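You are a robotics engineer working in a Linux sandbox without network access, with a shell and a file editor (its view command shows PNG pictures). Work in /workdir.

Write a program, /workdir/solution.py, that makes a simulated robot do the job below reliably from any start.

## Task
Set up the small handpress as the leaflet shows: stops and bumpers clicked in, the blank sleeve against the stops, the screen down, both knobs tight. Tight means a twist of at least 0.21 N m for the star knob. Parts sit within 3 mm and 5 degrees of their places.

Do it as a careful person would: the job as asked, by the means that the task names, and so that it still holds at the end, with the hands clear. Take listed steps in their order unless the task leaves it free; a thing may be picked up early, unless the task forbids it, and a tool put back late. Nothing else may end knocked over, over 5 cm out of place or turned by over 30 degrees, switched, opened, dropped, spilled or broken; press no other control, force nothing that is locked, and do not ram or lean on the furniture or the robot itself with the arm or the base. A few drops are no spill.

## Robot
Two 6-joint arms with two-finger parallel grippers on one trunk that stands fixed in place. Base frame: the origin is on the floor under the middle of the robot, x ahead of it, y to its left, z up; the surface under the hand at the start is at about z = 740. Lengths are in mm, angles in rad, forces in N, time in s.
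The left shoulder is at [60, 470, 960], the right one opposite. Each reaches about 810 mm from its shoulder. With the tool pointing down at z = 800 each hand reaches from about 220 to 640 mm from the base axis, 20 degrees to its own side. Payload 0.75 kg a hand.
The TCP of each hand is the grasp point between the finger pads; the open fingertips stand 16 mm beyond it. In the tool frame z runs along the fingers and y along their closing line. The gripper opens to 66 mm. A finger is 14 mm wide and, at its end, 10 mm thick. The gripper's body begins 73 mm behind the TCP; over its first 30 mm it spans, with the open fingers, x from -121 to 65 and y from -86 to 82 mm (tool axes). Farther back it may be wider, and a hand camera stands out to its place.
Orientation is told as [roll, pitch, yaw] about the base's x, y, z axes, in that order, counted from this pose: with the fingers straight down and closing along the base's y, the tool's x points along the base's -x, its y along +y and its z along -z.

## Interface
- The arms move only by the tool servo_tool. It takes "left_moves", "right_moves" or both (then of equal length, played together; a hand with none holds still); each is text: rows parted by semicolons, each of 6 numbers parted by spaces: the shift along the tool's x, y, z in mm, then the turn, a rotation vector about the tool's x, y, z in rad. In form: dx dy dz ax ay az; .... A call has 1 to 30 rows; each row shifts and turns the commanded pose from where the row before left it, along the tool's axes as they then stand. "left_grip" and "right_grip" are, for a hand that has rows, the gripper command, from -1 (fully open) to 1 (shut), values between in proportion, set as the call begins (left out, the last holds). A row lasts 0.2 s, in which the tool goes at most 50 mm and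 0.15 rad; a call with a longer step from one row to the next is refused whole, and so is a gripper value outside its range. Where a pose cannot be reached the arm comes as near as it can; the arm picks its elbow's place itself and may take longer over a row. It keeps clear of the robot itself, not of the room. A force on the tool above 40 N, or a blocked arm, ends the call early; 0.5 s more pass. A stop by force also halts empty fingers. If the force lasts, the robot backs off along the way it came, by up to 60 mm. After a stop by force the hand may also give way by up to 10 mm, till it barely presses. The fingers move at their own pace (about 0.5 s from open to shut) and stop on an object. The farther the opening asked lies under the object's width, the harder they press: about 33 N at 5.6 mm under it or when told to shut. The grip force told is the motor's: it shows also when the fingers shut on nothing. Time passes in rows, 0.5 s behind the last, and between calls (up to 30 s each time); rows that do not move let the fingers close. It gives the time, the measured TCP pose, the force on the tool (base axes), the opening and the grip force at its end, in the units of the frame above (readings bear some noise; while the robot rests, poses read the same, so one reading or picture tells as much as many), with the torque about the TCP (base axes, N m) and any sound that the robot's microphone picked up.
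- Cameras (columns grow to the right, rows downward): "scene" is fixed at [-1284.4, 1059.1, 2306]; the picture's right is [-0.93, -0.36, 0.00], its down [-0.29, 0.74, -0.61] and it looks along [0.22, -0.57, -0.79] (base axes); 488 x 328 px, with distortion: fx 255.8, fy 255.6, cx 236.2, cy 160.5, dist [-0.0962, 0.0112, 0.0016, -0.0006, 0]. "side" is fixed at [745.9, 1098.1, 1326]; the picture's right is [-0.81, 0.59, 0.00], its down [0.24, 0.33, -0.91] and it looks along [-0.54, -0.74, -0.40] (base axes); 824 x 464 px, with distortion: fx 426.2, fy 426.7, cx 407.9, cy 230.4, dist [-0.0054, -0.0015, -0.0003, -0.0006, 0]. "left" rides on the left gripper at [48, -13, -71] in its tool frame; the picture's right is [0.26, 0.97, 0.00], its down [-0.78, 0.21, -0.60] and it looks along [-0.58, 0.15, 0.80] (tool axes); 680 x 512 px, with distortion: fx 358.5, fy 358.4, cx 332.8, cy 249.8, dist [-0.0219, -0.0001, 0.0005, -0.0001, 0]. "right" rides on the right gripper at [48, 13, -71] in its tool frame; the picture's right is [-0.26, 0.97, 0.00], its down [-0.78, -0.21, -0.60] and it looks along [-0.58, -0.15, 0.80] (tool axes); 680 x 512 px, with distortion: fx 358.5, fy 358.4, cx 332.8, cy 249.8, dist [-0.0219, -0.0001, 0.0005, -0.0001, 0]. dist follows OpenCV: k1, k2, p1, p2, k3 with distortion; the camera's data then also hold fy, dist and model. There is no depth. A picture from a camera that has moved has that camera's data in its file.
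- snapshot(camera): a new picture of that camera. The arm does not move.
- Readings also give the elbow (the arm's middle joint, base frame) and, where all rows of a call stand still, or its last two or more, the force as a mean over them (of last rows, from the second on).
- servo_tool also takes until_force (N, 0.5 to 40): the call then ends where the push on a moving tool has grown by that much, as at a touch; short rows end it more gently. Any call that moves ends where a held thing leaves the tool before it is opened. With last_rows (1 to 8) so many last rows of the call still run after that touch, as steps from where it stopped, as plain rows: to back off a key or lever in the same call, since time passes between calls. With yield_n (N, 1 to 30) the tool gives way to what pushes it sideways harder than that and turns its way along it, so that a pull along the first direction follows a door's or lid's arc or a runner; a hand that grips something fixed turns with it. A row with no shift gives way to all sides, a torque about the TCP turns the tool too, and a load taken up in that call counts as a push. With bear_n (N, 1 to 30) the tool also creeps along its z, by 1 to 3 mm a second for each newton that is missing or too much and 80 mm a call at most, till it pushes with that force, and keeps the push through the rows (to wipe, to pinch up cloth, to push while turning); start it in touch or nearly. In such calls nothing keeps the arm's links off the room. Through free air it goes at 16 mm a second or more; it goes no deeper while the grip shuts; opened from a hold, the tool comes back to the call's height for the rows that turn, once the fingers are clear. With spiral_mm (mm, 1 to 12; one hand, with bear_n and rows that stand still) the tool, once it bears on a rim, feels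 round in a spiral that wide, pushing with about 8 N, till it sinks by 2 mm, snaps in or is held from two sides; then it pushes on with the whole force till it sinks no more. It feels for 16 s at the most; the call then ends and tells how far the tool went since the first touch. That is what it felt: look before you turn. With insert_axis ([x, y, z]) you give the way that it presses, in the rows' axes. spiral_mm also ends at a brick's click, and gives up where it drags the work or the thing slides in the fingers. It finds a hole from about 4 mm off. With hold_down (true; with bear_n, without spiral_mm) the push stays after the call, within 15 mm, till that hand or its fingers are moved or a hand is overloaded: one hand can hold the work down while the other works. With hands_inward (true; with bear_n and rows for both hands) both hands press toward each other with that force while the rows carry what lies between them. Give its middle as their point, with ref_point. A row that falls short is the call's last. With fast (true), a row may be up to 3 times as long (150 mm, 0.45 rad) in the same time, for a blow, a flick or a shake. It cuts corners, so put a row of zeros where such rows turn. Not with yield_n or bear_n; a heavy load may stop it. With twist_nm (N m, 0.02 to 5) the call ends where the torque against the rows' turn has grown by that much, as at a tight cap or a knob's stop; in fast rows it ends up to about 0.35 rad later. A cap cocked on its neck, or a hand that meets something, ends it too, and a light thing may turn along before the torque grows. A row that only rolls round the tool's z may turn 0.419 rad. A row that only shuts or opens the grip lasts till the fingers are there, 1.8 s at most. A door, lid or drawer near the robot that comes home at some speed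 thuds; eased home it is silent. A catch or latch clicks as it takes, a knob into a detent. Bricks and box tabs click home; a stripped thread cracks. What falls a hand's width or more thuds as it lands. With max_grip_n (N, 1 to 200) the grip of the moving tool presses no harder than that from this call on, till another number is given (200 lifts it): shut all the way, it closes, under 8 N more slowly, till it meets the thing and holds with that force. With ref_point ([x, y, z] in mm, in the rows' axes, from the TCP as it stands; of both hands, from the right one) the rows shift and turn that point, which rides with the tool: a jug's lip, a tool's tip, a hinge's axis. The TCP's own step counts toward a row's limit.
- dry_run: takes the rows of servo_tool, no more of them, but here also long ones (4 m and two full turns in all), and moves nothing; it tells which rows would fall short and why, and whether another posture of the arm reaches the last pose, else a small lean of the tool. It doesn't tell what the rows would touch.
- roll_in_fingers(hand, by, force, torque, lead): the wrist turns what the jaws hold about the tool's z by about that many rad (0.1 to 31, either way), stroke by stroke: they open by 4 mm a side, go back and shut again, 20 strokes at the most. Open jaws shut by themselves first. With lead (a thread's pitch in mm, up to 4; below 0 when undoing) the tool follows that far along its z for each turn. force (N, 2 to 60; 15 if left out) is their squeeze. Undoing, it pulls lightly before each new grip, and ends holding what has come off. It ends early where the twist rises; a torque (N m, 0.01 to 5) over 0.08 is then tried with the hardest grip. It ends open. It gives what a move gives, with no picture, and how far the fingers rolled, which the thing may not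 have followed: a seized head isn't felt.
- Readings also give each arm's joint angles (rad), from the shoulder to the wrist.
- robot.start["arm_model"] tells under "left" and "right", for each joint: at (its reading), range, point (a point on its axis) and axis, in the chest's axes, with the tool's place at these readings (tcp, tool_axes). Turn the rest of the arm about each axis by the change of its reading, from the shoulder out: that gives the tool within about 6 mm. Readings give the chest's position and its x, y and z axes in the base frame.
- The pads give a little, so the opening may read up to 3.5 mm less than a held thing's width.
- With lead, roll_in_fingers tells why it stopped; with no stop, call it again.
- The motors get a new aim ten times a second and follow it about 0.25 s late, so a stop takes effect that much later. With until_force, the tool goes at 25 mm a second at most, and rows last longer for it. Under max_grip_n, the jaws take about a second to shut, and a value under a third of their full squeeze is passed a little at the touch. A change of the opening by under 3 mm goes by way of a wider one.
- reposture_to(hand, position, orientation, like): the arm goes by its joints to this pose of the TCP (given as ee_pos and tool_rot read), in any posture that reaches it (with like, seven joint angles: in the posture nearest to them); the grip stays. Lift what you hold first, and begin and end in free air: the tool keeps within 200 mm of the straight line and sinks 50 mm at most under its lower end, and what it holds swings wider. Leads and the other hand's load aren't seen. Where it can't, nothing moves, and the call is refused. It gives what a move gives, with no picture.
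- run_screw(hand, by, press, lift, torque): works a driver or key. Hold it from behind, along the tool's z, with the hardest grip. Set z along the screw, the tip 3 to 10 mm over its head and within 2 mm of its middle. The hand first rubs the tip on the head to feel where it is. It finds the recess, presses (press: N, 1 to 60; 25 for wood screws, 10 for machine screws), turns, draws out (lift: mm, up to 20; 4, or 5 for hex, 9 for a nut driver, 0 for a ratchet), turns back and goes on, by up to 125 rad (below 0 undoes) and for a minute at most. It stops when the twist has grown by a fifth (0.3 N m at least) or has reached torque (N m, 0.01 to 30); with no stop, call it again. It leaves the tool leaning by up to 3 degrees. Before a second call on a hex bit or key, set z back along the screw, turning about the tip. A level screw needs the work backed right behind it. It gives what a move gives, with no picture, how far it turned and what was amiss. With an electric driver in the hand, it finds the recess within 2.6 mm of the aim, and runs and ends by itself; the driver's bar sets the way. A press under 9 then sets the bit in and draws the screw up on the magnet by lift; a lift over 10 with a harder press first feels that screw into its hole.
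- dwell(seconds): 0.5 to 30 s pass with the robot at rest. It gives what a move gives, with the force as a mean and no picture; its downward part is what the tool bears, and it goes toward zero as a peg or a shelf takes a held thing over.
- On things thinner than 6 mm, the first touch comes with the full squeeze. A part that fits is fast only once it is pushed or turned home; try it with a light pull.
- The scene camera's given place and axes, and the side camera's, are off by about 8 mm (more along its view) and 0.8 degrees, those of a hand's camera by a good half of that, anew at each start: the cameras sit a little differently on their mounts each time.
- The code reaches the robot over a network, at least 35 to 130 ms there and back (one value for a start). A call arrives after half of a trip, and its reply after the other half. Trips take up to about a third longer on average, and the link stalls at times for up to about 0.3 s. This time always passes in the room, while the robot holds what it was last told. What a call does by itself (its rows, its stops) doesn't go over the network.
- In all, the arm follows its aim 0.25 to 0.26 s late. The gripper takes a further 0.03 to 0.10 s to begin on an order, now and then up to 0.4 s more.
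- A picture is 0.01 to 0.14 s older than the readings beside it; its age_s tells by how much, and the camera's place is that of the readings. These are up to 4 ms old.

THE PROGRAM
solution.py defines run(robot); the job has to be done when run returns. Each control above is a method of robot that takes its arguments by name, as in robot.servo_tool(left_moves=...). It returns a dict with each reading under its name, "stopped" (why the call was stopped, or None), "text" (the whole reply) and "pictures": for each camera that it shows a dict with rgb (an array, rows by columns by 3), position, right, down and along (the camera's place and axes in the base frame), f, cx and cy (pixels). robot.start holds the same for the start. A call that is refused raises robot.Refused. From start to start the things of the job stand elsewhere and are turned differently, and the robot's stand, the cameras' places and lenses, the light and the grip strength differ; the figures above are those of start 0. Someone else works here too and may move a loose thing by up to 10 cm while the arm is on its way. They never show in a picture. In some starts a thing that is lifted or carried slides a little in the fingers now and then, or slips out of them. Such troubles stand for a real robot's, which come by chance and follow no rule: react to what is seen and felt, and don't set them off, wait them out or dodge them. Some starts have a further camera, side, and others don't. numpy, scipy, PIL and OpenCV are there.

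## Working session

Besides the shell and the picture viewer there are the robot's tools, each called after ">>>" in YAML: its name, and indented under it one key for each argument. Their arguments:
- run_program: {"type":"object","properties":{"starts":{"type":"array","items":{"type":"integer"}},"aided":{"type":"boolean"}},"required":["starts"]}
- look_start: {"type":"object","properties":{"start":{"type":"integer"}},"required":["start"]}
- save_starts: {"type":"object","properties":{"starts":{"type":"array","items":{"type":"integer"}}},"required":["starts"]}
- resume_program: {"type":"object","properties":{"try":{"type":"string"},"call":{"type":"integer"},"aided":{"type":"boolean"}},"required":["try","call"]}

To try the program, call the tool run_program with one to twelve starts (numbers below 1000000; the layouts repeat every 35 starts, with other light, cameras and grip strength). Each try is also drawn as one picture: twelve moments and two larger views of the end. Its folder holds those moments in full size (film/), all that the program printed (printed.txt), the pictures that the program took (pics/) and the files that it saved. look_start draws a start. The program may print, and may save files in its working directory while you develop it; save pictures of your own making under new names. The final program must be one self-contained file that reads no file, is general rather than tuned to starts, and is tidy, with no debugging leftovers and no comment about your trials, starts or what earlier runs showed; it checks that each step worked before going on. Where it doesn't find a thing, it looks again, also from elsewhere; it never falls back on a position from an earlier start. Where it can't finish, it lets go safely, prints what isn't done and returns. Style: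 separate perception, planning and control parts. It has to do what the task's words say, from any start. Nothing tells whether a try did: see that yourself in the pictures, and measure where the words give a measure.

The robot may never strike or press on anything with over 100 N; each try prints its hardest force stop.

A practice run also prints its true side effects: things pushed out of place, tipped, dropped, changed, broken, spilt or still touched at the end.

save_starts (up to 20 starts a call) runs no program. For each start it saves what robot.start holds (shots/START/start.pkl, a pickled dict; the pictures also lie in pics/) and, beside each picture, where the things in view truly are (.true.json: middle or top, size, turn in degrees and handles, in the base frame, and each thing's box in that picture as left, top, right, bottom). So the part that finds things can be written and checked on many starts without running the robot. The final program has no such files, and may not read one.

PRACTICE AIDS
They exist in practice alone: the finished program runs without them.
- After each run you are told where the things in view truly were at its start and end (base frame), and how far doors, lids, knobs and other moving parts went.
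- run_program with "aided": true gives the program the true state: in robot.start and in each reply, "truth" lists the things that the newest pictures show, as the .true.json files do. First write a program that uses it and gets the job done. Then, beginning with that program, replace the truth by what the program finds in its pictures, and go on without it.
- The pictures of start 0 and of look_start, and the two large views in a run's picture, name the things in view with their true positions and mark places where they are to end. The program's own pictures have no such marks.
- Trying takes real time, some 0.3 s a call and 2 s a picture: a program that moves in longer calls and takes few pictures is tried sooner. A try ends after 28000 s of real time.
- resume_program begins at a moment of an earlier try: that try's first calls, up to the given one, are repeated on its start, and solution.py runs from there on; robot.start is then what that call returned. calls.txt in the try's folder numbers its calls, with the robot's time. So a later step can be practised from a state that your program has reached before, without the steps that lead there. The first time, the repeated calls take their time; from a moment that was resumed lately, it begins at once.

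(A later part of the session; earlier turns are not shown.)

```bash
cd /workdir; cat src/31_calib.py src/33_find.py
```

```text
# ----------------------------------------------------------------------------
# Perception: where the hands and their cameras truly are
# ----------------------------------------------------------------------------

def camera_pose(picture):
    axes = Rotation.from_matrix(np.c_[picture["right"], picture["down"], picture["along"]]).as_matrix()
    return pose(picture["position"], axes)


class Eye:
    """An arm as it truly is: the offsets of its joints and the seat of its camera."""

    def __init__(self, chain, picture, q):
        self.chain, self.told_mount = chain, inverse(chain.forward(q)) @ camera_pose(picture)
        self.reset()

    def reset(self):
        self.offsets = np.zeros(6)
        self.mount = self.mount_prior = self.told_mount

    def tool(self, q):
        return self.chain.forward(q + self.offsets)

    def seat(self, views):
        """Find the camera's place from the open fingers, which stand still in its pictures."""
        view = views[0]
        grey = np.sort([cv2.cvtColor(v.rgb, cv2.COLOR_RGB2GRAY) for v in views], 0)[-2:].mean(0)
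        bright = np.log(grey.astype(np.float32) + 15)
        line = np.concatenate([np.linspace(a, b, n + 2)[1:-1] for a, b, n in
                               zip(FINGER_LINE, FINGER_LINE[1:], (20, 5, 16))])
        ahead = np.repeat(unit(np.diff(FINGER_LINE, axis=0)), (20, 5, 16), 0)
        points = np.concatenate([(line + Y * view.opening / 2) * [1, s, 1] for s in (1, -1)])
        tangents = np.concatenate([ahead * [s, 1, s] for s in (1, -1)])
        R, origin = self.mount[:3, :3], self.mount[:3, 3]

        def pixels(shift):
            return view.pixels((points - origin - shift) @ R)

        outward = unit(pixels(-0.1 * tangents) - pixels(0 * Z))[:, ::-1] * [1, -1]
        best = np.zeros(3)
        for step, width, span in ((1.5, 7, 9), (0.5, 3, 4), (0.15, 1.5, 4), (0.05, 1.2, 3)):
            grid = best + step * (np.indices([2 * span + 1] * 3).reshape(3, -1).T - span) @ R.T
            places = pixels(grid[:, None])
            soft = cv2.GaussianBlur(bright if step > 0.2 else grey.astype(np.float32) / 100, (0, 0), width / 2)
            rise = sample(soft, places + width * outward / 2) - sample(soft, places - width * outward / 2)
            best = grid[rise.mean(1).argmax()]
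        self.mount = self.mount_prior = shifted(self.mount, best)
        for v in views:
            v.pose, v.mask = self.tool(v.q) @ self.mount, None


def find_tracks(views, height):
    """Spots of texture that show in several views: rough places, and (view, spot, u, v) rows."""
    sift, clahe = cv2.SIFT_create(1500, contrastThreshold=0.012), cv2.createCLAHE(2, (4, 4))
    features = []
    for view in views:
        keys, codes = sift.detectAndCompute(clahe.apply(cv2.cvtColor(view.rgb, cv2.COLOR_RGB2GRAY)),
                                            cv2.erode(view.free(), np.ones((11, 11), np.uint8)))
        if not keys:
            raise Failure("a camera shows nothing")
        pixels = np.array([key.pt for key in keys]) - 0.25
        places = view.on_plane(pixels, height)
        near = np.linalg.norm(places - view.origin, axis=1) < 560
        local = view.rays(pixels) @ view.pose[:3, :3]
        features.append((pixels[near], np.sqrt(codes / codes.sum(1, keepdims=True))[near],
                         places[near].astype(np.float32), (local[:, :2] / local[:, 2:])[near]))
    parent = {}

    def root(item):
        while parent.setdefault(item, item) != item:
            item = parent[item]
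        return item

    for (i, a), (j, b) in itertools.combinations(enumerate(features), 2):
        close = np.maximum(*(np.abs(a[2][:, None, k] - b[2][:, k]) for k in (0, 1))) < 80
        ours, theirs = np.flatnonzero(close.any(1)), np.flatnonzero(close.any(0))
        if min(len(ours), len(theirs)) < 40:
            continue
        alike = (a[1][ours] @ b[1][theirs].T) * close[np.ix_(ours, theirs)]
        match, mutual, n = alike.argmax(1), alike.argmax(0), np.arange(len(ours))
        best = alike[n, match]
        alike[n, match] = 0
        good = (1 - best < 0.65 * np.minimum(1 - alike.max(1), 0.25)) & (mutual[match] == n)
        ours, theirs = ours[good], theirs[match[good]]
        if len(ours) < 12:
            continue
        _, fits = cv2.findEssentialMat(a[3][ours], b[3][theirs], np.eye(3), cv2.RANSAC, 0.99, 0.003, 150)
        if fits is not None and fits.sum() >= 10:
            for k, m in zip(ours[fits[:, 0] > 0], theirs[fits[:, 0] > 0]):
                parent[root((i, k))] = root((j, m))
    tracks = {}
    for item in list(parent):
        tracks.setdefault(root(item), []).append(item)
    tracks = [t for t in tracks.values() if len(t) >= 3 and len({i for i, _ in t}) == len(t)]
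    if len(tracks) < 60:
        raise Failure("the pictures share too little to find the arms' true poses")
    places = np.array([np.mean([features[i][2][k] for i, k in t], 0) for t in tracks], float)
    return places, np.array([[i, n, *features[i][0][k]] for n, t in enumerate(tracks) for i, k in t])


class Bundle:
    """Joint offsets, camera seats, views and texture spots, adjusted together."""

    SCATTER = np.array([0.6] * 3 + [0.002] * 3)     # of a view about what the joints tell
    OFFSETS = np.array([0.02, 0.012, 0.015, 0.05, 0.05, 0.05])
    SEAT = np.array([0.4] * 3 + [0.006] * 3)

    def __init__(self, views, height):
        self.views = list(views)
        self.eyes = list(dict.fromkeys(view.eye for view in views))
        self.spots, self.sightings = find_tracks(views, height)
        self.error = np.inf

    def adjust(self, scales, shape=None, T=None, others=()):
        """Returns the refined pose T of a level shape, if one is given."""
        for scale in scales:
            eyes_at = 6 * len(self.views)
            shape_at = eyes_at + 12 * len(self.eyes)
            spots_at = shape_at + 6
            blocks = []     # rows, their columns, and what they should come to

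            def add(rows, columns, target):
                blocks.append((rows, np.broadcast_to(columns, rows.shape), target))

            errors = []
            for i, view in enumerate(self.views):
                own, eye = 6 * i + np.arange(6), view.eye
                sightings = self.sightings[self.sightings[:, 0] == i]
                index = sightings[:, 1].astype(int)
                points = self.spots[index]
                miss, slopes = sightings[:, 2:] - view.project(points), view.slopes(points)
                errors.append(np.linalg.norm(miss, axis=1))
                weight = 2 / np.sqrt(1 + (errors[-1] / scale) ** 2)
                columns = np.c_[np.tile(own, (len(index), 1)), spots_at + 3 * index[:, None] + np.arange(3)]
                for k in (0, 1):
                    rows = np.c_[-slopes[:, k], -np.cross(points - view.origin, slopes[:, k]), slopes[:, k]]
                    add(rows * weight[:, None], columns, miss[:, k] * weight)
                if shape is not None:
                    edges = Edges(view, shape, T, others)
                    found, weight = edges.search(max(2, round(2 * scale)))
                    weight = np.sqrt(weight) / (1 + (found / (1.5 * scale)) ** 2)
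                    add(np.c_[-edges.rows(view.origin), edges.rows(T[:3, 3])] * weight[:, None],
                        np.r_[own, shape_at + np.arange(6)], found * weight)
                tool = eye.tool(view.q)
                told, R = tool @ eye.mount, tool[:3, :3]
                seat = np.block([[R, np.cross(R.T, told[:3, 3] - carry(tool, FINGERTIP)).T], [0 * R, R]])
                rows = np.c_[np.eye(6), -eye.chain.jacobian(view.q + eye.offsets, told[:3, 3]), -seat]
                add(rows / self.SCATTER[:, None], np.r_[own, eyes_at + 12 * self.eyes.index(eye) + np.arange(12)],
                    twist_between(view.pose, told) / self.SCATTER)
            for i, eye in enumerate(self.eyes):
                back = eye.mount_prior @ inverse(eye.mount)
                slack = np.r_[self.OFFSETS, self.SEAT]
                add(1 / slack[:, None], eyes_at + 12 * i + np.arange(12)[:, None],
                    np.r_[-eye.offsets, carry(back, FINGERTIP) - FINGERTIP, rotvec(back)] / slack)
            damping = np.r_[[0.01] * 3, 1e5, 1e5, 1, np.full(self.spots.size, 0.01)]
            add(damping[:, None], shape_at + np.arange(len(damping))[:, None], 0 * damping)
            widths = np.concatenate([np.full(len(rows), rows.shape[1]) for rows, _, _ in blocks])
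            A = sparse.csr_matrix((np.concatenate([b[0].ravel() for b in blocks]),
                                   np.concatenate([b[1].ravel() for b in blocks]), np.r_[0, widths.cumsum()]))
            step = spsolve((A.T @ A).tocsc(), A.T @ np.concatenate([b[2] for b in blocks]),
                           permc_spec="MMD_AT_PLUS_A")
            for i, view in enumerate(self.views):
                view.pose = nudged(view.pose, step[6 * i:6 * i + 6])
            for i, eye in enumerate(self.eyes):
                offsets, shift, turn = np.split(step[eyes_at + 12 * i:][:12], [6, 9])
                eye.offsets = eye.offsets + offsets
                eye.mount = shifted(turned(eye.mount, turn, FINGERTIP), shift)
            if shape is not None:
                T = nudged(T, step[shape_at:spots_at])
            self.spots = self.spots + step[spots_at:].reshape(-1, 3)
            self.error = np.median(np.concatenate(errors))
        return T


# ----------------------------------------------------------------------------
# Perception: searching for things
# ----------------------------------------------------------------------------

def tones(rgb):
    """Lightness, redness and yellowness of colours."""
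    r, g, b = np.moveaxis(np.log(rgb.astype(np.float32) + 10), -1, 0)
    return np.stack([g, r - g, g - b], -1)


class Relief:
    """Top views of a part of the table at many heights; an edge stands out in the one at its own height."""

    CELL, RISE = 1.5, 3.0

    def __init__(self, views, low, high):
        self.views, self.corner = views, np.array(low[:2], float)
        self.size = tuple(((np.array(high[:2]) - self.corner) / self.CELL).astype(int))
        self.pictures = [cv2.undistort(np.dstack([tones(view.rgb), view.free() / np.float32(255)]), view.K, view.dist)
                         for view in views]
        self.spots = np.moveaxis(np.indices(self.size), 0, -1) * self.CELL + self.corner
        self.layers = {}

    def layer(self, k):
        """Per cell of the k-th top view: the edge that runs there, as a doubled angle, and the tones."""
        if k not in self.layers:
            z, edges, sums = k * self.RISE, np.zeros(self.size, np.complex64), np.zeros((*self.size, 4), np.float32)
            for view, picture in zip(self.views, self.pictures):
                height = view.origin[2] - z
                seen = (view.on_plane(BORDER, z).clip(view.origin - 2 * height, view.origin + 2 * height)[:, :2]
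                        - self.corner) / self.CELL
                low, high = np.clip([seen.min(0), seen.max(0)], 0, self.size).astype(int)
                if np.any(high - low < 8):
                    continue
                origin = np.r_[self.corner + low * self.CELL, z] - view.origin
                to_pixels = view.K @ view.pose[:3, :3].T @ np.c_[self.CELL * Y, self.CELL * X, origin]
                top = cv2.warpPerspective(picture, to_pixels, tuple((high - low)[::-1].tolist()),
                                          flags=cv2.INTER_LINEAR | cv2.WARP_INVERSE_MAP)
                x, y = (origin[a] + self.CELL * np.arange(high[a] - low[a], dtype=np.float32) for a in (0, 1))
                steep = np.maximum(1 - (x[:, None] ** 2 + y ** 2) / np.float32(2 * height) ** 2, 0)
                weight = steep * (cv2.erode(top[..., 3], np.ones((3, 3), np.uint8)) > 0.99)
                slope = cv2.Sobel(top[..., :3], -1, 0, 1) + 1j * cv2.Sobel(top[..., :3], -1, 1, 0)
                edge = np.sum(slope ** 2, -1)
                window = np.s_[low[0]:high[0], low[1]:high[1]]
                edges[window] += weight * edge / (np.abs(edge) + 0.2)
                sums[window] += weight[..., None] * top
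            self.layers[k] = edges / (sums[..., 3] + 0.3), (sums[..., :3] / (sums[..., 3:] + 1e-6)).astype(np.float16)
        return self.layers[k]

    def edges(self, k, blur, heights):
        """The k-th top view's edges, blurred, but none where the given heights reach up to it."""
        pairs = (self.layer(k)[0] * (heights < k * self.RISE)).view(np.float32).reshape(*self.size, 2)
        return cv2.GaussianBlur(pairs, (0, 0), blur / self.CELL).view(np.complex64).ravel()

    def tones(self, z):
        return cv2.GaussianBlur(self.layer(round(z / self.RISE))[1].astype(np.float32), (0, 0), 2)

    def match(self, points, tangents, cells, edges):
        """How well an outline lies on the top views' edges, for each of some cells as its origin.

        Its four sides and its middle count for themselves, so that one long edge does not pass for all of it.
        """
        sides, counts = np.zeros((5, len(cells)), np.complex64), np.zeros((5, 1), np.float32)
        inner = 0.3 * np.linalg.norm(points[:, :2], axis=1).max()
        for (x, y, z), (u, v, _) in zip(points.tolist(), tangents.tolist()):
            moved = cells + (round(x / self.CELL) * self.size[1] + round(y / self.CELL))
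            side = 4 if np.hypot(x, y) < inner < 10 else 2 + (y > 0) if abs(u) > abs(v) else int(x > 0)
            sides[side] += edges(round(z / self.RISE)).take(moved, mode="clip") * complex(v, u) ** 2
            counts[side] += 1
        used = counts[:, 0] > 1
        return np.exp(np.log(np.maximum(sides.real[used] / counts[used], 0) + 0.03).mean(0))

    def guesses(self, kind, ground, tone, rises, count):
        """Likely poses of a kind of thing that rests at one of some heights over the table, a few for each place."""
        corners, core = kind.shape.corners(), kind.shape.solids[0].corners.mean(0)
        radius = np.linalg.norm(corners[:, :2], axis=1).max()
        blur, stride = (1.6, 2) if radius < 40 else (3.0, 3)
        heights, near = ground.heights(self.spots, 2), np.ones([int(min(radius, 70)) | 1] * 2, np.uint8)
        lowest, highest = cv2.erode(heights, near), cv2.dilate(heights, near)
        blanked = heights + min(np.ptp(corners[:, 2]) - 6, 3)
        edges, found = functools.cache(lambda k: self.edges(k, blur, blanked)), []
        for rise, tilt in itertools.product(rises, kind.rests):
            z, rest = ground.table + rise, pose(R=rot(Y * tilt))
            rest = shifted(rest, (z - carry(rest, corners)[:, 2].min()) * Z - carry(rest, core) * [1, 1, 0])
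            middle, chosen = carry(rest, core)[2], np.zeros(self.size, bool)
            chosen[::stride, ::stride] = True
            if len(rises) > 1:
                chosen &= (lowest < z + 2) & (highest > z - 4) & (heights < middle + 4)
            if kind.colour and chosen.any():
                chosen &= kind.colour(*np.moveaxis(self.tones(middle) - tone, -1, 0))
            if radius < 40 and chosen.any():
                busy = np.abs(edges(round(middle / self.RISE))).reshape(self.size)
                chosen &= cv2.blur(busy, (int(1.8 * radius),) * 2) > 0.04
            if not chosen.any():
                continue
            cells, spots, outline = np.flatnonzero(chosen), self.spots[chosen], kind.shape.from_above(rest)
            span = 2 * np.pi / ((kind.fold or 6) if abs(np.sin(tilt)) < 0.01 else 1)
            for yaw in np.linspace(0, span, int(span * radius / (5 * blur)) + 2)[1:]:
                scores = self.match(*(part @ rot(-Z * yaw) for part in outline), cells, edges)
                for _ in range(count):
                    x, y = spots[scores.argmax()]
                    found.append((scores.max(), np.array([x, y]), level(x, y, 0, yaw) @ rest))
                    scores[(np.abs(spots[:, 0] - x) < 12) & (np.abs(spots[:, 1] - y) < 12)] = -1
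        groups = []
        for score, spot, T in sorted(found, key=lambda guess: -guess[0]):
            group = next((poses for centre, poses in groups if np.abs(spot - centre).max() < 12), None)
            if group is None and len(groups) < count:
                groups.append((spot, [T]))
            elif group and len(group) < 6 and not any(kind.alike(T, other) for other in group):
                group.append(T)
        return [poses for _, poses in groups]


def judge(kind, T, views, things):
    """Fit a guess to the views, at its own tilt unless another is clearly better. Returns the merit and the pose."""
    corners = carry(T, kind.shape.corners())
    views = [view for view in views if view.shows(corners).any()]
    others = [(thing.shape, thing.pose) for thing in things if gap(thing.pose, T) < 320]
    if not views:
        return 0.0, T
    small, fits = np.ptp(corners, axis=0).max() < 70, []
    for tilt, penalty in ((0.002, 0.0), (0.2 if small else 0.03, 0.04)):
        T = fit_shape(kind.shape, T, views, (3, 3, 2, tilt, tilt, 0.2 if small else 0.03), others,
                      (5, 3, 2, 2) if small or fits else (9, 6, 4, 2, 2))
        column = carry(T, kind.shape.solids[0].corners.mean(0)) + np.outer(range(0, 16 if small else 1, 2), Z)
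        buried = any(shape.distance(carry(inverse(S), column)).min() < 0 for shape, S in others)
        fits.append((0.0 if buried else confirmation(kind.shape, T, views, others) - penalty, T))
        if fits[0][0] < 0.2:
            break
    return max(fits, key=lambda fit: fit[0])


def search(kind, relief, things, ground, tone, rises, count=1, hints=()):
    """The poses of up to so many things of a kind among those that are known, the surest first."""
    finds = [judge(kind, T, relief.views, things) for T in hints]
    for poses in relief.guesses(kind, ground, tone, rises, count + 2 + 2 * (kind.colour is None)):
        if len(kind.rests) == 1 and kind.fold == 1:
            poses = [poses[0], poses[0] @ level(0, 0, 0, np.pi)]
        fits = [judge(kind, T, relief.views, things) for T in poses[:2]]
        if max(fit[0] for fit in fits) > 0.3:
            fits += [judge(kind, T, relief.views, things) for T in poses[2:]]
        finds.append(max(fits, key=lambda fit: fit[0]))
    best, apart = [], 0.8 * np.ptp(kind.shape.corners(), axis=0)[:2].min()
    for merit, T in sorted(finds, key=lambda find: -find[0]):
        if all(gap(T, other) > apart for _, other in best):
            best.append((merit, T))
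    log("  search", kind.name, *["%.2f %s t%.0f y%.0f" % (m, T[:3, 3].round(), tilt_of(T) / DEG, yaw_of(T) / DEG) for m, T in best[:count + 1]])
    return [T for merit, T in best[:count] if merit > kind.sure]
```

```bash
cd /workdir; cat src/35_scene.py src/53_scout.py
```

```text
# ----------------------------------------------------------------------------
# Perception: the things on the table
# ----------------------------------------------------------------------------

def fit_in_hand(kind, G, view, rough):
    """The pose of a held thing in the tool's frame, starting from G, and how well the hand's picture confirms it.

    The picture hardly tells a shift along its line of sight; that is inferred where the thing has slid downward.
    """
    own = copy.copy(view)
    own.pose = view.eye.mount
    sight, pivot = unit(FINGERTIP - own.origin), 0.05 if kind.fold else 0.01

    def fitted(start, slack, reaches, penalty):
        T = fit_shape(kind.shape, start, [own], slack, (), reaches, sight)
        return agreement(kind.shape, T, [own])[0] - penalty, T

    first = fitted(G, (2, 2, 2, 0.1, 0.1, 0.2) if rough else (2, 0.3, 2, 0.01, pivot, 0.02), (10, 6, 4, 2, 2), 0.0)
    if first[0] > 0.55 and gap(first[1], G) < 1.5:
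        return first[::-1]
    across = unit(np.cross(Y, sight))
    merit, T = max([first] + [
        fitted(shifted(turned(G, angle * Y, FINGERTIP - 4 * Z), way * across), (2, 0.3, 2, 0.01, 0.1, 0.02), (8, 4, 2),
               0.06 + 0.08 * abs(angle) + 0.004 * abs(way))
        for angle in (0, -0.07, 0.07, -0.15, 0.15, -0.35, 0.35, -0.6, 0.6) for way in (0, -3, 3, -6, 6, -10, 10)],
        key=lambda fit: fit[0])
    down, shift = -view.tool[2, :3], (carry(T @ inverse(G), FINGERTIP) - FINGERTIP) @ across
    slip = shift * (down @ across) / ((down @ across) ** 2 + 0.05)
    if abs(shift) > 1.5 and slip > 2.5:
        merit, T = fitted(shifted(T, min(slip, 7) * (down @ sight) * sight), (2, 0.3, 2, 0.01, 0.05, 0.02), (4, 2), 0)
    return T, merit


class Scene:
    """What is known of the things on the table."""

    def __init__(self):
        self.things = []
        self.bed = None
        self.table, self.tone = TABLE, None     # the table's height, and the middle tones of all on it

    def find_bed(self, relief):
        """Make a first find of the bed. Returns its pose."""
        self.tone = np.median(relief.tones(TABLE + 10).reshape(-1, 3), 0)
        poses = search(BED, relief, [], Ground([], TABLE), self.tone, [0])
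        if not poses:
            raise Failure("the bed of the press is not to be seen")
        return level(*poses[0][:3, 3], yaw_of(poses[0]))

    def set_bed(self, T):
        self.bed, self.table = Thing(BED, T), T[2, 3] - BED_HEIGHT
        self.things[:] = [self.bed]

    def take_stock(self, relief, anywhere=False):
        """Seek the things that are not known yet. Returns the kinds of which some are still missing."""
        for kind, count, rises in STOCK:
            count -= len(self.all(kind))
            if count:
                hints = [level(*carry(platen.pose, side * 97 * Y)[:2], self.table + 8, yaw_of(platen.pose))
                         for platen in self.all(PLATEN) for side in (1, -1) if kind is BOARD]
                rises = ANY_HEIGHT if anywhere and max(rises) else rises
                poses = search(kind, relief, self.things, Ground(self.things, self.table), self.tone, rises, count, hints)
                self.things += [Thing(kind, T) for T in poses]
        return [kind for kind, count, _ in STOCK if len(self.all(kind)) < count]

    def apart_from(self, thing):
        """All things but one, and but those that ride on it."""
        return [other for other in self.things
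                if other is not thing and (thing is not self.bed or other.seat is None)]

    def put(self, thing, T):
        if thing is self.bed:
            self.move_bed(level(*T[:3, 3], yaw_of(T)))
        else:
            thing.pose = T

    def recognise(self, thing, views, hints):
        """Try some guesses at where a thing is. Returns whether one of them holds."""
        merit, T = max((judge(thing.kind, T, views, self.apart_from(thing)) for T in hints), key=lambda fit: fit[0])
        log("  recognise", thing.kind.name, "%.2f" % merit, twist_between(hints[0], T) * [1, 1, 1, 57, 57, 57])
        if merit > thing.kind.sure:
            self.put(thing, T)
        return merit > thing.kind.sure

    def seek(self, thing, views, low, high):
        """Seek a thing between two corners on the table. Returns whether it is found."""
        known = self.apart_from(thing)
        relief = Relief(views, np.maximum(low, WORKSPACE[0]), np.minimum(high, WORKSPACE[1]))
        rises = [0] if thing.kind in (BED, TRAY, BOARD) else ANY_HEIGHT
        poses = search(thing.kind, relief, known, Ground(known, self.table), self.tone, rises, 1, [thing.pose])
        if poses:
            self.put(thing, poses[0])
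        return bool(poses)

    def all(self, kind):
        return [thing for thing in self.things if thing.kind is kind]

    def loose(self, kind):
        return [thing for thing in self.all(kind) if thing.seat is None]

    def others(self, thing):
        """The shapes that may hide a thing."""
        return [(other.shape, other.pose) for other in self.things
                if other is not thing and gap(other.pose, thing.pose) < 320]

    def refit(self, thing, views, slack, reaches=(10, 6, 4, 2, 2)):
        """Move a thing onto its edges in some views. Returns how well it then agrees with them."""
        others = self.others(thing)
        thing.pose = fit_shape(thing.shape, thing.pose, views, slack, others, reaches)
        return agreement(thing.shape, thing.pose, views, others)[0]

    def refit_resting(self, thing, views):
        """Refit a thing that can only have slid or turned on what it lies on. Returns how well it is confirmed."""
        smooth = thing.kind in (STOP, BUMPER) and abs(thing.pose[2, 2]) > 0.98
        self.refit(thing, views, (3, 3, 0.15, 0.003, 0.003, 0.001 if smooth else 0.06))
        return confirmation(thing.shape, thing.pose, views, self.others(thing))

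    def move_bed(self, T):
        self.bed.pose = T
        for thing in self.things:
            if thing.seat is not None:
                thing.pose = T @ thing.seat

    def refit_bed(self, views, slack=2.5):
        """Find the bed anew in some views, since it slides rather easily. Returns False if they speak against it."""
        bed, before = self.bed, self.bed.pose
        bed.pose = level(*bed.place[:2], self.table + BED_HEIGHT, yaw_of(bed.pose))
        reaches = (24, 16, 10, 6, 4, 2, 2) if slack > 4 else (8, 5, 3, 2)
        score = self.refit(bed, views, (slack, slack, 0.7, 0.002, 0.002, slack / 150), reaches)
        log("  bed", twist_between(before, bed.pose) * [1, 1, 1, 57, 57, 57], "%.2f" % score)
        self.move_bed(bed.pose if score > 0.4 else before)
        return score > 0.4 or agreement(bed.shape, before, views, self.others(bed))[1] < 80

    def find_stud(self, near, views):
        """The foot of the free part of a stud as the views show it, going by the jaw that sits on it."""
        jaw = min(self.all(JAW), key=lambda thing: gap(thing.pose, near))
        others = [pair for pair in self.others(jaw) if pair[0] is not BED.shape]
        fits = [fit_shape(JAW_ON_STUD, shifted(jaw.pose, (x, y, 0)), views, (3, 3, 0.05, 0.005, 0.005, 0.06), others,
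                          (10, 6, 4, 2, 2)) for x, y in ((0, 0), *circle(3.5, count=6))]
        score, T = max(((agreement(JAW_ON_STUD, T, views, others)[0], T) for T in fits), key=lambda pair: pair[0])
        log("   stud", twist_between(jaw.pose, T) * [1, 1, 1, 57, 57, 57], "%.2f" % score)
        return carry(T, 8 * Z)

    def miss(self, thing, seat):
        """The twist from a seat to a thing's pose, along the bed's axes."""
        local = inverse(self.bed.pose) @ thing.pose
        twist = min((twist_between(seat, twin) for twin in thing.kind.twins(local)), key=lambda t: t[3:] @ t[3:])
        return twist * [1, 1, 1, 1, 1, bool(thing.kind.fold)]

    def settle(self, thing, seat):
        """Note a thing as fitted to the bed."""
        thing.seat, thing.pose = seat, self.bed.pose @ seat




# ----------------------------------------------------------------------------
# Control: looking for things
# ----------------------------------------------------------------------------

class Scout:
    """Takes the hands' cameras where they show what is wanted."""

    # Joint angles of either arm from which, taken together, the whole table shows several times.
    SURVEY = np.array([(0.68, 0.3, 1.39, 0.41, 1.45, 0.61), (0.68, 0.35, 1.57, 0.39, 0.89, 1.43),
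                       (-0.05, 0.51, 1.22, 0.62, 1.43, 1.24), (-0.33, 0.66, 0.98, 0.58, 1.94, 0.81),
                       (0.14, 0.52, 1.08, 0.33, 1.93, 0.36), (-0.38, 0.34, 1.42, 0.09, 1.87, -0.72),
                       (0.22, 0.11, 1.76, -0.51, 1.48, -1.45), (0.8, 0.25, 1.65, -0.63, 0.85, -1.57),
                       (0.68, 0.6, 0.99, -0.58, 1.71, -0.51), (0.35, -0.1, 1.95, -0.3, 1.35, 0.2)])

    def __init__(self, rig, mover, scene):
        self.rig, self.mover, self.scene = rig, mover, scene
        self.surveys = 0

    def survey(self):
        """Pictures of the whole table, each time from somewhat other places."""
        rig, views = self.rig, []
        arms = [arm for arm in rig.arms if not arm.held]
        change = np.array([-0.1, 0, 0, 0, 0, 0.5]) * (0, 1, 0.5, 1.5)[self.surveys % 4]
        self.surveys += 1
        for q in self.SURVEY + change:
            rig.follow({arm: rig.sweep(arm, q) for arm in arms}, dict.fromkeys(arms, FULL_OPENING), rest=2)
            views += [rig.look(arm) for arm in arms]
        return views

    def calibrate(self, views):
        """Find the arms' true poses and the bed together."""
        for arm in self.rig.arms:
            arm.eye.reset()
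            arm.eye.seat([view for view in views if view.eye is arm.eye])
        bundle = Bundle(views, TABLE + 15)
        bundle.adjust([20, 12, 8, 5, 3, 2, 1, 0.7, 0.5])
        if not bundle.error < 0.6:
            raise Failure("the pictures do not agree on the arms' true poses")
        self.scene.set_bed(bundle.adjust([1.5, 1, 0.7, 0.5, 0.5], BED.shape, self.scene.find_bed(Relief(views, *WORKSPACE))))
        log("cal", len(bundle.spots), "%.2f" % bundle.error, self.scene.bed.place, yaw_of(self.scene.bed.pose) / DEG)

    def explore(self):
        """Get to know the arms and all that lies on the table."""
        views = []
        while self.scene.bed is None:
            views += self.survey()
            try:
                self.calibrate(views)
            except Failure:
                if self.surveys > 2:
                    raise
        missing = self.scene.take_stock(Relief(views, *WORKSPACE))
        while missing and self.surveys < 4:
            missing = self.scene.take_stock(Relief(self.survey(), *WORKSPACE), anywhere=True)
        missing = [kind.name for kind in missing if kind not in (TRAY, BOARD)]
        if missing:
            raise Failure("not found: " + ", ".join(missing))

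    def observe(self, arm, spot, distance=240, elevation=55, swing=0):
        """Take a picture of a spot; None if the camera cannot get there. Angles are in degrees."""
        T = plan_view(arm, spot, distance, elevation * DEG, swing * DEG, self.mover.ground(), self.rig.other(arm).tool)
        if T is None:
            return None
        self.mover.travel(arm, T, FULL_OPENING, rest=1)
        return self.rig.look(arm)

    def look_round(self, spot, distance, angles):
        """Pictures of a spot from some elevations and swings, by the nearest free hand."""
        free = sorted((arm for arm in self.rig.arms if not arm.held),
                      key=lambda arm: np.linalg.norm(arm.chain.shoulder - spot) + 0.3 * np.linalg.norm(arm.tool[:3, 3] - spot))
        views = []
        for arm in free:
            if len(views) < 2:
                self.mover.park(self.rig.other(arm))
                views += filter(None, (self.observe(arm, spot, distance, *pair) for pair in angles))
        if not views:
            raise Failure("no camera can get a view")
        return views

    def locate(self, thing, hints):
        """Find a thing anew: at one of some poses, else near the first of them, else anywhere on the table."""
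        scene, bed = self.scene, self.scene.bed
        radius = np.linalg.norm(thing.shape.corners(), axis=1).max()
        spot = np.r_[hints[0][:2, 3], min(hints[0][2, 3], scene.table + 60)]
        views = self.look_round(spot, 190 + 0.7 * min(radius, 160), ((58, -28), (58, 28)))
        if thing is not bed and np.linalg.norm(spot - bed.place) < 220 and not scene.refit_bed(views):
            self.locate(bed, [bed.pose])
        if scene.recognise(thing, views, hints):
            return
        views += self.look_round(spot, 300, ((50, 55), (78, 0), (50, -55)))
        if not (scene.seek(thing, views, spot[:2] - radius - 135, spot[:2] + radius + 135)
                or scene.seek(thing, self.tour(), *WORKSPACE)):
            raise Failure(f"the {thing.kind.name} is not to be found")

    def tour(self):
        for arm in self.rig.arms:
            self.mover.park(arm)
        return self.survey()
```

```bash
cd /workdir; cat src/40_planning.py
```

```text
# ----------------------------------------------------------------------------
# Planning: room for the hands
# ----------------------------------------------------------------------------

def skin(solid, step):
    """Points along the lines between the corners of a solid."""
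    points = np.concatenate([np.linspace(a, b, int(np.linalg.norm(b - a) / step) + 2)
                             for a, b in itertools.combinations(solid.corners, 2)])
    points = points[solid.distance(points) > -0.1]
    kept = list(solid.corners)
    for point in points:
        if np.linalg.norm(kept - point, axis=1).min() > 0.7 * step:
            kept.append(point)
    return np.array(kept)


TIP_SKIN = skin(FINGER[0], 5)
FINGER_SKIN = np.concatenate([TIP_SKIN, skin(FINGER[1], 12), skin(FINGER[2], 22)])
BODY_SKIN = np.concatenate([skin(solid, step) for solid, step in zip(BODY, (20, 20, 15, 45))])


def finger_points(opening, points=FINGER_SKIN):
    """Points on both fingers, in the tool's frame."""
    return np.concatenate([(points + Y * opening / 2) * [1, side, 1] for side in (1, -1)])


def body_points(arm):
    return BODY_SKIN * [1, -arm.side, 1]


def hand_points(arm, opening):
    return np.r_[body_points(arm), finger_points(opening)]


def hand_gap(A, B):
    """How far two open hands stay from each other, with the wide berth that the robot gives them."""
    points = np.r_[BODY_SKIN[::3], finger_points(FULL_OPENING)[::6],
                   list(itertools.product((-121, -30, 65), (-86, 0, 86), (-73, -103)))]
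    return cKDTree(carry(A, points)).query(carry(B, points))[0].min()


def carry_each(poses, points):
    """Points carried by each of several poses."""
    poses = poses.astype(np.float32)
    return (poses[:, :3, :3] @ points.T.astype(np.float32) + poses[:, :3, 3:]).swapaxes(1, 2)


class Ground:
    """A map of the heights of all that stands on the table, in cells of a millimetre."""

    CORNER, SIZE = np.array([120, -800]), (780, 1600)
    MARGINS = (0, 1, 2, 4, 7, 12)

    def __init__(self, things, table):
        self.table, heights = table, np.full(self.SIZE, table, np.float32)
        for thing in things:
            for solid in thing.shape.solids:
                corners = carry(thing.pose, solid.corners)[:, :2] - self.CORNER
                low = np.clip(np.floor(corners.min(0)).astype(int), 0, self.SIZE)
                high = np.clip(np.ceil(corners.max(0)).astype(int) + 1, 0, self.SIZE)
                window = heights[low[0]:high[0], low[1]:high[1]]
                normals = solid.normals @ thing.pose[:3, :3].T
                cells = np.moveaxis(np.indices(window.shape), 0, -1) + low + self.CORNER
                left = solid.limits + normals @ thing.place - cells @ normals[:, :2].T
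                up = normals[:, 2] > -1e-6
                top = (left[..., up] / np.maximum(normals[up, 2], 1e-6)).min(-1)
                bottom = (left[..., ~up] / normals[~up, 2]).max(-1)
                window[...] = np.where(top >= bottom, np.maximum(window, top), window)
        self.maps = [cv2.dilate(heights, np.ones((2 * m + 1, 2 * m + 1), np.uint8)).ravel() for m in self.MARGINS]

    def cells(self, points):
        row, column = ((points[..., k] + (0.5 - int(self.CORNER[k]))).astype(np.int32) for k in (0, 1))
        return row * self.SIZE[1] + column

    def heights(self, points, margin=0):
        return self.maps[self.MARGINS.index(margin)].take(self.cells(points), mode="clip")

    def headrooms(self, points, margins):
        """How high sets of points stay over everything within each of some margins around them."""
        cells, z = self.cells(points), np.ascontiguousarray(points[..., 2])
        return [(z - self.maps[self.MARGINS.index(m)].take(cells, mode="clip")).min(-1) for m in margins]

    def headroom(self, points, margin=0):
        return self.headrooms(points, [margin])[0]


def strain(arm, tools):
    """How awkward poses are for an arm; infinite where it cannot reach them or rise from them."""
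    q, allowed = arm.reach(tools)
    allowed = allowed & arm.reach(pose(20 * Z) @ tools)[1]
    hand = carry_each(tools, np.concatenate([solid.corners for solid in BODY]) * [1, -arm.side, 1])
    room = (hand[..., 0] - TRUNK - 14 * (np.abs(hand[..., 1]) > 380)).min(-1)
    cost = sum(5.0 * (np.abs(q - bad).max(-1) < 0.2) for bad in arm.shunned) + 2 / np.maximum(room, 2)
    q = np.moveaxis(q, -1, 0)
    cost += (0.2 / (q[2] - 0.45)) ** 2 + (0.25 / q[4]) ** 2 + (q[3] / 2.2) ** 4 + (q[5] / 2.8) ** 4
    return np.where(allowed & (room > 0), cost, np.inf)


def body_crowding(arm, tools, ground):
    """How tight poses are for a hand's body; infinite where it would touch something."""
    room = ground.headroom(carry_each(tools, body_points(arm)), 4)
    return np.where(room > 2, 4 / np.maximum(room, 2), np.inf)


def finger_crowding(tools, points, openings, ground):
    """How high fingers at several poses and openings stay over the ground, and over what is near them."""
    spread = (tools[:, :3, 1] * openings[:, None] / 2).astype(np.float32)[:, None]
    return np.minimum(*(ground.headrooms(carry_each(tools, points * [1, side, 1]) + side * spread, (0, 1, 2, 4, 7))
                        for side in (1, -1)))


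# ----------------------------------------------------------------------------
# Planning: grasps
# ----------------------------------------------------------------------------

PAD = np.array([[2.7 + u * (5 + 0.33 * up), 0, 17.1 + 0.5 * u - up]
                for up in np.arange(0, 24, 0.5) for u in np.linspace(-1, 1, 11)])
OVER = pose(R=rot(X * np.pi))


class Grasp:
    """A pose of the tool in a thing's frame, with the width between the pads there."""

    def __init__(self, spot, heading, tilt, width, tip, cost=0.0, below=False, rough=False):
        """The pads close on a spot, across the heading; their tips reach down to z = tip.

        From below, the hand comes from the thing's underside and tip is the height that they reach up to.
        A rough grasp does not lie flat on the thing's faces, and only serves to bring it to a stage.
        """
        axes, side = tool_axes(heading, tilt), OVER if below else np.eye(4)
        spot, tip = carry(side, spot), -tip if below else tip
        pad = PAD @ axes.T
        lift = tip - pad[:, 2].min()
        touch = pad[pad[:, 2] + lift < max(2 * spot[2] - tip, tip + 3)].mean(0)
        self.tool = side @ pose(np.r_[spot[:2] - touch[:2], lift], axes)
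        self.width, self.tilt, self.below, self.rough = width, tilt, below, rough
        self.cost = cost + 0.6 * tilt ** 2

    def on_twin(self, T):
        """This grasp on a twin of the thing, whose pose in the thing's frame is T."""
        grasp = copy.copy(self)
        grasp.tool = T @ self.tool
        return grasp

    def as_held(self, T):
        """This grasp as it has come out, with the thing at T in the tool's frame; small errors are passed over."""
        held, error = copy.copy(self), T @ self.tool
        if np.linalg.norm(carry(error, FINGERTIP) - FINGERTIP) > 4 or np.linalg.norm(rotvec(error)) > 0.07:
            held.tool = inverse(T)
        held.cost = 0.0
        return held


@functools.cache
def grasps_for(kind):
    """The ways to hold a thing; those that its symmetry adds are left out."""
    tilts, slight = np.arange(-35, 61, 5) * DEG, np.arange(-20, 41, 10) * DEG
    half, quarter = np.pi, np.pi / 2
    if kind is PLATEN:
        return [Grasp((0, 0, 5), 0, tilt, 50, 2) for tilt in tilts]
    if kind is SLEEVE:
        return ([Grasp((0, 0, 1), 0, tilt, 44, -2 - abs(tilt)) for tilt in tilts]
                + [Grasp((0, 0, 1), 0, tilt, 44, 0, 6) for tilt in tilts])
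    if kind in (STOP, BUMPER):
        head, stem = (22, 7.8) if kind is STOP else (20, 9.6)
        return ([Grasp((0, 0, 1.5), 0, tilt, head, tip, cost) for tilt in tilts for tip, cost in ((-2, 0), (0, 0.7))]
                + [Grasp((0, 0, -5), 0, tilt, stem, -2.5, below=True) for tilt in slight])
    if kind is SCREEN:
        return [Grasp((0, y, 12), heading, tilt, 22, 4) for y in (-69, 69) for heading in (0, half) for tilt in tilts]
    if kind is JAW:
        return ([Grasp((x, 0, 4.5), heading, tilt, 42, 1.2, abs(x - 3) / 15)
                 for x in (-6, 3, 11) for heading in (0, half) for tilt in tilts]
                + [Grasp((3.1, 0, 4.5), heading, tilt, 36.3, 1.5, 0.3)
                   for heading in (quarter, -quarter) for tilt in tilts]
                + [Grasp((3.1, 0, 4.5), heading + askew, tilt, (width + 12 * abs(np.sin(askew))) / np.cos(askew), 1.5,
                         2 + 10 * abs(askew), rough=True)
                   for heading, width in ((0, 42), (half, 42), (quarter, 36.3), (-quarter, 36.3))
                   for askew in np.array([-24, -12, 12, 24]) * DEG for tilt in tilts[1::2]]
                + [Grasp((3, 0, 3.5), heading, tilt, 42, 6.5, below=True) for heading in (0, half) for tilt in slight])
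    if kind is KNOB:
        return ([Grasp((0, 0, 17), 0, tilt, 31.5, 10) for tilt in tilts]
                + [Grasp((0, 0, 4), 0, tilt, 15, 7, below=True) for tilt in slight])
    if kind is TRAY:
        return ([Grasp((28, y, 6), heading, tilt, 20, 2.5, abs(y) / 100)
                 for y in (-35, 0, 30, 55) for heading in (quarter, -quarter) for tilt in tilts[::2]]
                + [Grasp((x, 104, 8), heading, tilt, 16, 3, 2)
                   for x in (-110, -50, 10, 70) for heading in (0, half) for tilt in tilts[::2]])
    return [Grasp((x, 0, 62), 0, tilt, 18, 52, abs(x) / 40) for x in (-25, 0, 25) for tilt in tilts]


class Hold:
    """An arm's grasp on a thing in a given pose, how wide the fingers open there, and how far it can turn."""

    def __init__(self, arm, grasp, T, opening, arc=0.0):
        self.arm, self.grasp, self.pose, self.opening, self.arc = arm, grasp, T, opening, arc

    @property
    def tool(self):
        return self.pose @ self.grasp.tool


class Access:
    """What it costs each arm to take or leave a thing with each grasp, at the best of some poses."""

    SPARES = ((2.5, 2.5), (4, 1.3), (6.5, 0.6), (10, 0.2), (15, 0.0))   # room beside each pad, and its price
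    NEARNESS = np.array([3.0, 1.0, 0.5, 0.15])      # the price of passing within 1, 2, 4 and 7 mm of something

    def __init__(self, arms, grasps, poses, ground, drop=0.0):
        """With drop, the thing may be let go that much above the poses."""
        self.arms, self.grasps, self.poses = arms, grasps, np.array(poses)
        tools = self.poses @ np.array([grasp.tool for grasp in grasps])[:, None]
        costs = np.full((len(arms), *tools.shape[:2]), np.inf)
        self.openings = np.zeros(tools.shape[:2])
        g, k = np.nonzero((np.abs(tools[..., 2, 1]) < 0.36) & (tools[..., 2, 2] < -0.3))
        strains = np.array([strain(arm, tools[g, k]) for arm in arms])
        usable = np.isfinite(strains).any(0)
        g, k, strains = g[usable], k[usable], strains[:, usable]
        tools, widths = tools[g, k], np.array([grasp.width for grasp in grasps])[g]
        slopes, shut = np.abs(tools[:, 2, 1]), finger_crowding(tools, TIP_SKIN, widths, ground)
        fingers, rises, index = np.full(len(g), np.inf), np.zeros(len(g)), np.flatnonzero(shut[0] > 0.6 - drop)
        for spare, price in self.SPARES:
            opening = np.minimum(widths[index] + 2 * spare, FULL_OPENING)
            room = np.minimum(shut[:, index], finger_crowding(tools[index], FINGER_SKIN, opening, ground))
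            rise = np.maximum(0.6 - room[0], 0.0)
            cost = price + self.NEARNESS @ (room[1:] + rise < 0) + 0.1 * rise + 2 * slopes[index]
            better = (rise <= drop) & (spare > 1 + 8 * slopes[index]) & (cost < fingers[index])
            chosen = index[better]
            fingers[chosen], rises[chosen] = cost[better], rise[better]
            self.openings[g[chosen], k[chosen]] = opening[better]
            index = index[rise <= drop]
        tools[:, 2, 3] += rises
        for a, arm in enumerate(arms):
            index = np.flatnonzero(np.isfinite(strains[a] + fingers))
            costs[a, g[index], k[index]] = strains[a, index] + fingers[index] + body_crowding(arm, tools[index], ground)
        self.table, self.costs, self.best = costs, costs.min(2), costs.argmin(2)
        self.arcs = np.zeros(self.costs.shape)

    def for_turning(self, enough, least=0.6):
        """With poses that go round once: prefer wide clockwise arcs, and begin at their start."""
        count = len(self.poses)
        step, best = 2 * np.pi / count, np.full(self.costs.shape, np.inf)
        worst = self.table
        for length in range(1, int(enough / step) + 1):
            worst = np.maximum(worst, np.roll(self.table, length, 2))
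            starts = 0.4 * worst + 0.8 * self.table + 2.5 * (enough - length * step)
            better = (starts.min(2) < best) & (length * step > least)
            best[better], self.best[better] = starts.min(2)[better], starts.argmin(2)[better]
            self.arcs[better] = length * step
        self.costs = best
        return self

    def hold(self, a, g):
        k = self.best[a, g]
        return Hold(self.arms[a], self.grasps[g], self.poses[k], self.openings[g, k], self.arcs[a, g])

    def cheapest(self):
        """The best hold of all, if there is any."""
        costs = self.costs + [grasp.cost for grasp in self.grasps]
        return self.hold(*np.unravel_index(costs.argmin(), costs.shape)) if np.isfinite(costs.min()) else None


class InHand(Access):
    """The access to a thing that an arm holds already, with the last of the grasps."""

    def __init__(self, arms, grasps, arm):
        self.arms, self.grasps = arms, grasps
        self.costs = np.full((len(arms), len(grasps)), np.inf)
        self.costs[arms.index(arm), -1] = 0.0

    def hold(self, a, g):
        return None


class Leg:
    """One carry: the hold that takes a thing and the one that leaves it, at a stage or at its seat."""

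    def __init__(self, cost, take=None, leave=None, staged=False):
        self.cost, self.take, self.leave, self.staged = cost, take, leave, staged


def cheapest_leg(grasps, takes, leaves, weight=1.0):
    """The best way from one access to another, in one hand or handed from below to the other hand."""
    own = np.array([grasp.cost for grasp in grasps])
    costs = takes.costs + weight * leaves.costs + own
    best = np.unravel_index(costs.argmin(), costs.shape)
    if np.isfinite(costs[best]):
        return Leg(costs[best], takes.hold(*best), leaves.hold(*best))
    below, tilts = np.array([(grasp.below, grasp.tilt) for grasp in grasps]).T
    across = np.array([grasp.width for grasp in grasps]) < 40
    gives = np.where(below > 0, takes.costs + 3 * own, np.inf)
    gets = np.where((below == 0) & across & (np.abs(tilts) < 0.62), weight * leaves.costs + 3 * own, np.inf)[::-1]
    giver = (gives.min(1) + gets.min(1)).argmin()
    cost = gives[giver].min() + gets[giver].min() + 3
    if not np.isfinite(cost):
        return Leg(np.inf)
    return Leg(cost, takes.hold(giver, gives[giver].argmin()), leaves.hold(1 - giver, gets[giver].argmin()))


def stages_for(kind, bed, ground):
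    """The free places on the press where a thing can be put down to be grasped anew, each with its twins."""
    quarter = np.pi / 2
    if kind is PLATEN:
        spots = [level(-15, 92, 0), level(-15, -40, 0), level(*SLOT, 12)]
    elif kind is SLEEVE:
        spots = [level(*SLOT, 12)]
    elif kind in (STOP, BUMPER):
        spots = [level(x, y, STEM) for x, y in ((-105, -38), (-60, -38), (45, -45), (-150, -90), (-115, 98), (-55, 92))]
    elif kind is KNOB:
        spots = ([SCREEN_SEAT @ level(x, y, 20) for x, y in ((-149, 0), (-149, -60), (-149, 60), (-60, -69), (-60, 69))]
                 + [level(x, -90, 0) for x in (-150, 50)])
    elif kind is JAW:
        spots = [SCREEN_SEAT @ level(x, y, 20, yaw) @ pose((-14, 0, 0)) for x, y, yaw in (
            (-138, 0, 0), (-138, 38, 0), (-138, -38, 0), (-160, 0, 2 * quarter), (128, 0, 2 * quarter),
            *[(x, side * y, turn * side * quarter) for x in (-95, 20) for side in (1, -1)
              for y, turn in ((58, -1), (80, 1))])]
    else:
        spots = []
    return [kind.twins(bed @ spot) for spot in spots
            if ground.headroom(carry(bed @ spot, kind.shape.edges[:, 0]), 1) > -2.5]


def plan_leg(arms, thing, bed, seat, ground, detour):
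    """The first leg of the best way for a thing to its seat, straight or by way of one or two stages."""
    kind, holders = thing.kind, [arm for arm in arms if arm.held is thing]
    grasps = grasps_for(kind) + [arm.style.as_held(arm.grasp) for arm in holders]
    takes = InHand(arms, grasps, *holders) if holders else Access(arms, grasps, kind.twins(thing.pose), ground, 1.0)
    if not np.isfinite(takes.costs.min()):
        return Leg(np.inf)
    if kind is KNOB:
        leaves = Access(arms, grasps, kind.twins(bed @ seat, 48), ground).for_turning(1.1)
    else:
        leaves = Access(arms, grasps, kind.twins(bed @ seat), ground, kind.drop)
    leaves.costs[:, [grasp.rough for grasp in grasps]] = np.inf
    best = cheapest_leg(grasps, takes, leaves, 1.5)
    if best.cost <= takes.costs.min() + 1.5 * leaves.costs.min() + detour + 1:
        return best
    stages = [Access(arms, grasps, stage, ground, 1.5) for stage in stages_for(kind, bed, ground)]
    last = [cheapest_leg(grasps, stage, leaves, 1.5).cost for stage in stages]
    for stage, onward in zip(stages, last):
        onward = min(onward, *(cheapest_leg(grasps, stage, other).cost + detour + cost
                               for other, cost in zip(stages, last)))
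        leg = cheapest_leg(grasps, takes, stage)
        if leg.cost + detour + onward < best.cost:
            best = Leg(leg.cost + detour + onward, leg.take, leg.leave, True)
    return best


def plan_meeting(giver, taker, kind, grasp):
    """A pose in the air for the thing that one hand holds from below, and its twin for the other hand's grasp."""
    along = rot(-X * taker.side * np.pi / 2)
    poses = np.array([pose((x, y, 1000), rot(Z * swing) @ rot(X * rise) @ along @ rot(Z * roll))
                      for x, y in ((380, 0), (430, 0), (340, 0)) for swing in (0, 0.35, -0.35)
                      for rise in (0, 0.35, -0.35) for roll in np.arange(12) * np.pi / 6])
    gives = inverse(giver.grasp)
    twins = [twin for twin in kind.twins(np.eye(4)) if abs((twin @ grasp.tool)[:3, 1] @ gives[:3, 1]) < 0.3]
    if not twins:
        raise Failure(f"the {kind.name} cannot be handed over")
    costs = np.array([strain(giver, poses @ gives) + strain(taker, poses @ twin @ grasp.tool)
                      + 3 * (1 + gives[:3, 2] @ (twin @ grasp.tool)[:3, 2]) for twin in twins])
    t, k = np.unravel_index(costs.argmin(), costs.shape)
    if not np.isfinite(costs[t, k]):
        raise Failure("the hands cannot meet")
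    return poses[k], twins[t]


def plan_hook(arms, bed, ground):
    """An arm and a pose for its shut fingers in the bed's notch, from which they can pull the bed nearer."""
    toward = -np.sign(bed[0, 0])
    spot, best = carry(bed, (NOTCH[0] + 9 * toward, NOTCH[1], -5)), (np.inf, None, None)
    for arm in arms:
        heading = np.arctan2(*(spot - arm.chain.shoulder)[1::-1])
        tilts = np.arange(0, 45, 5) * DEG
        tools = np.array([pose(spot, tool_axes(heading, tilt)) @ pose(-FINGERTIP) for tilt in tilts])
        costs = strain(arm, tools) + body_crowding(arm, tools, ground) + tilts ** 2
        if costs.min() < best[0]:
            best = costs.min(), arm, tools[costs.argmin()]
    return best[1:]


def plan_touch(arms, spot, ground):
    """An arm and a pose in which its shut fingertips rest on a spot."""
    best = np.inf, None, None
    for arm in arms:
        heading = np.arctan2(*(spot - arm.chain.shoulder)[1::-1])
        tilts = np.arange(0, 60, 5) * DEG
        tools = np.array([pose((*spot[:2], 0), tool_axes(heading, tilt)) @ pose(-FINGERTIP) for tilt in tilts])
        tools[:, 2, 3] += spot[2] - carry_each(tools, finger_points(0))[..., 2].min(1)
        costs = strain(arm, tools) + body_crowding(arm, tools, ground) + 2 * tilts ** 2
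        costs[ground.headroom(carry_each(tools, finger_points(0)), 2) < -1.5] = np.inf
        if costs.min() < best[0]:
            best = costs.min(), arm, tools[costs.argmin()]
    if best[1] is None:
        raise Failure("no hand can press there")
    return best[1:]


def plan_view(arm, spot, distance, elevation, swing, ground, other):
    """A free pose of the tool from which its camera looks at a spot about as asked; None if there is none."""
    heading = np.arctan2(*(spot - arm.chain.shoulder)[1::-1]) + swing
    changes = np.array(list(itertools.product((0, 30, 60, 100, 150, 220), (0, -0.2, 0.2, -0.4, -0.6), (0, -0.4, 0.4))))
    cameras = [pose(spot, tool_axes(heading + aside, 54 * DEG - elevation - higher) @ arm.eye.mount[:3, :3])
               @ pose(-(distance + farther) * Z) for farther, higher, aside in changes]
    tools = np.array(cameras) @ inverse(arm.eye.mount)
    costs = 0.3 * strain(arm, tools) + np.abs(changes) @ (0.01, 2, 1)
    costs[ground.headroom(carry_each(tools, hand_points(arm, FULL_OPENING)[::3]), 12) < 25] = np.inf
    for k in np.argsort(costs)[:np.isfinite(costs).sum()]:
        if min(hand_gap(tools[k], other), hand_gap(tools[k], shifted(other, -40 * Z))) > 25:
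            return tools[k]
    return None
```

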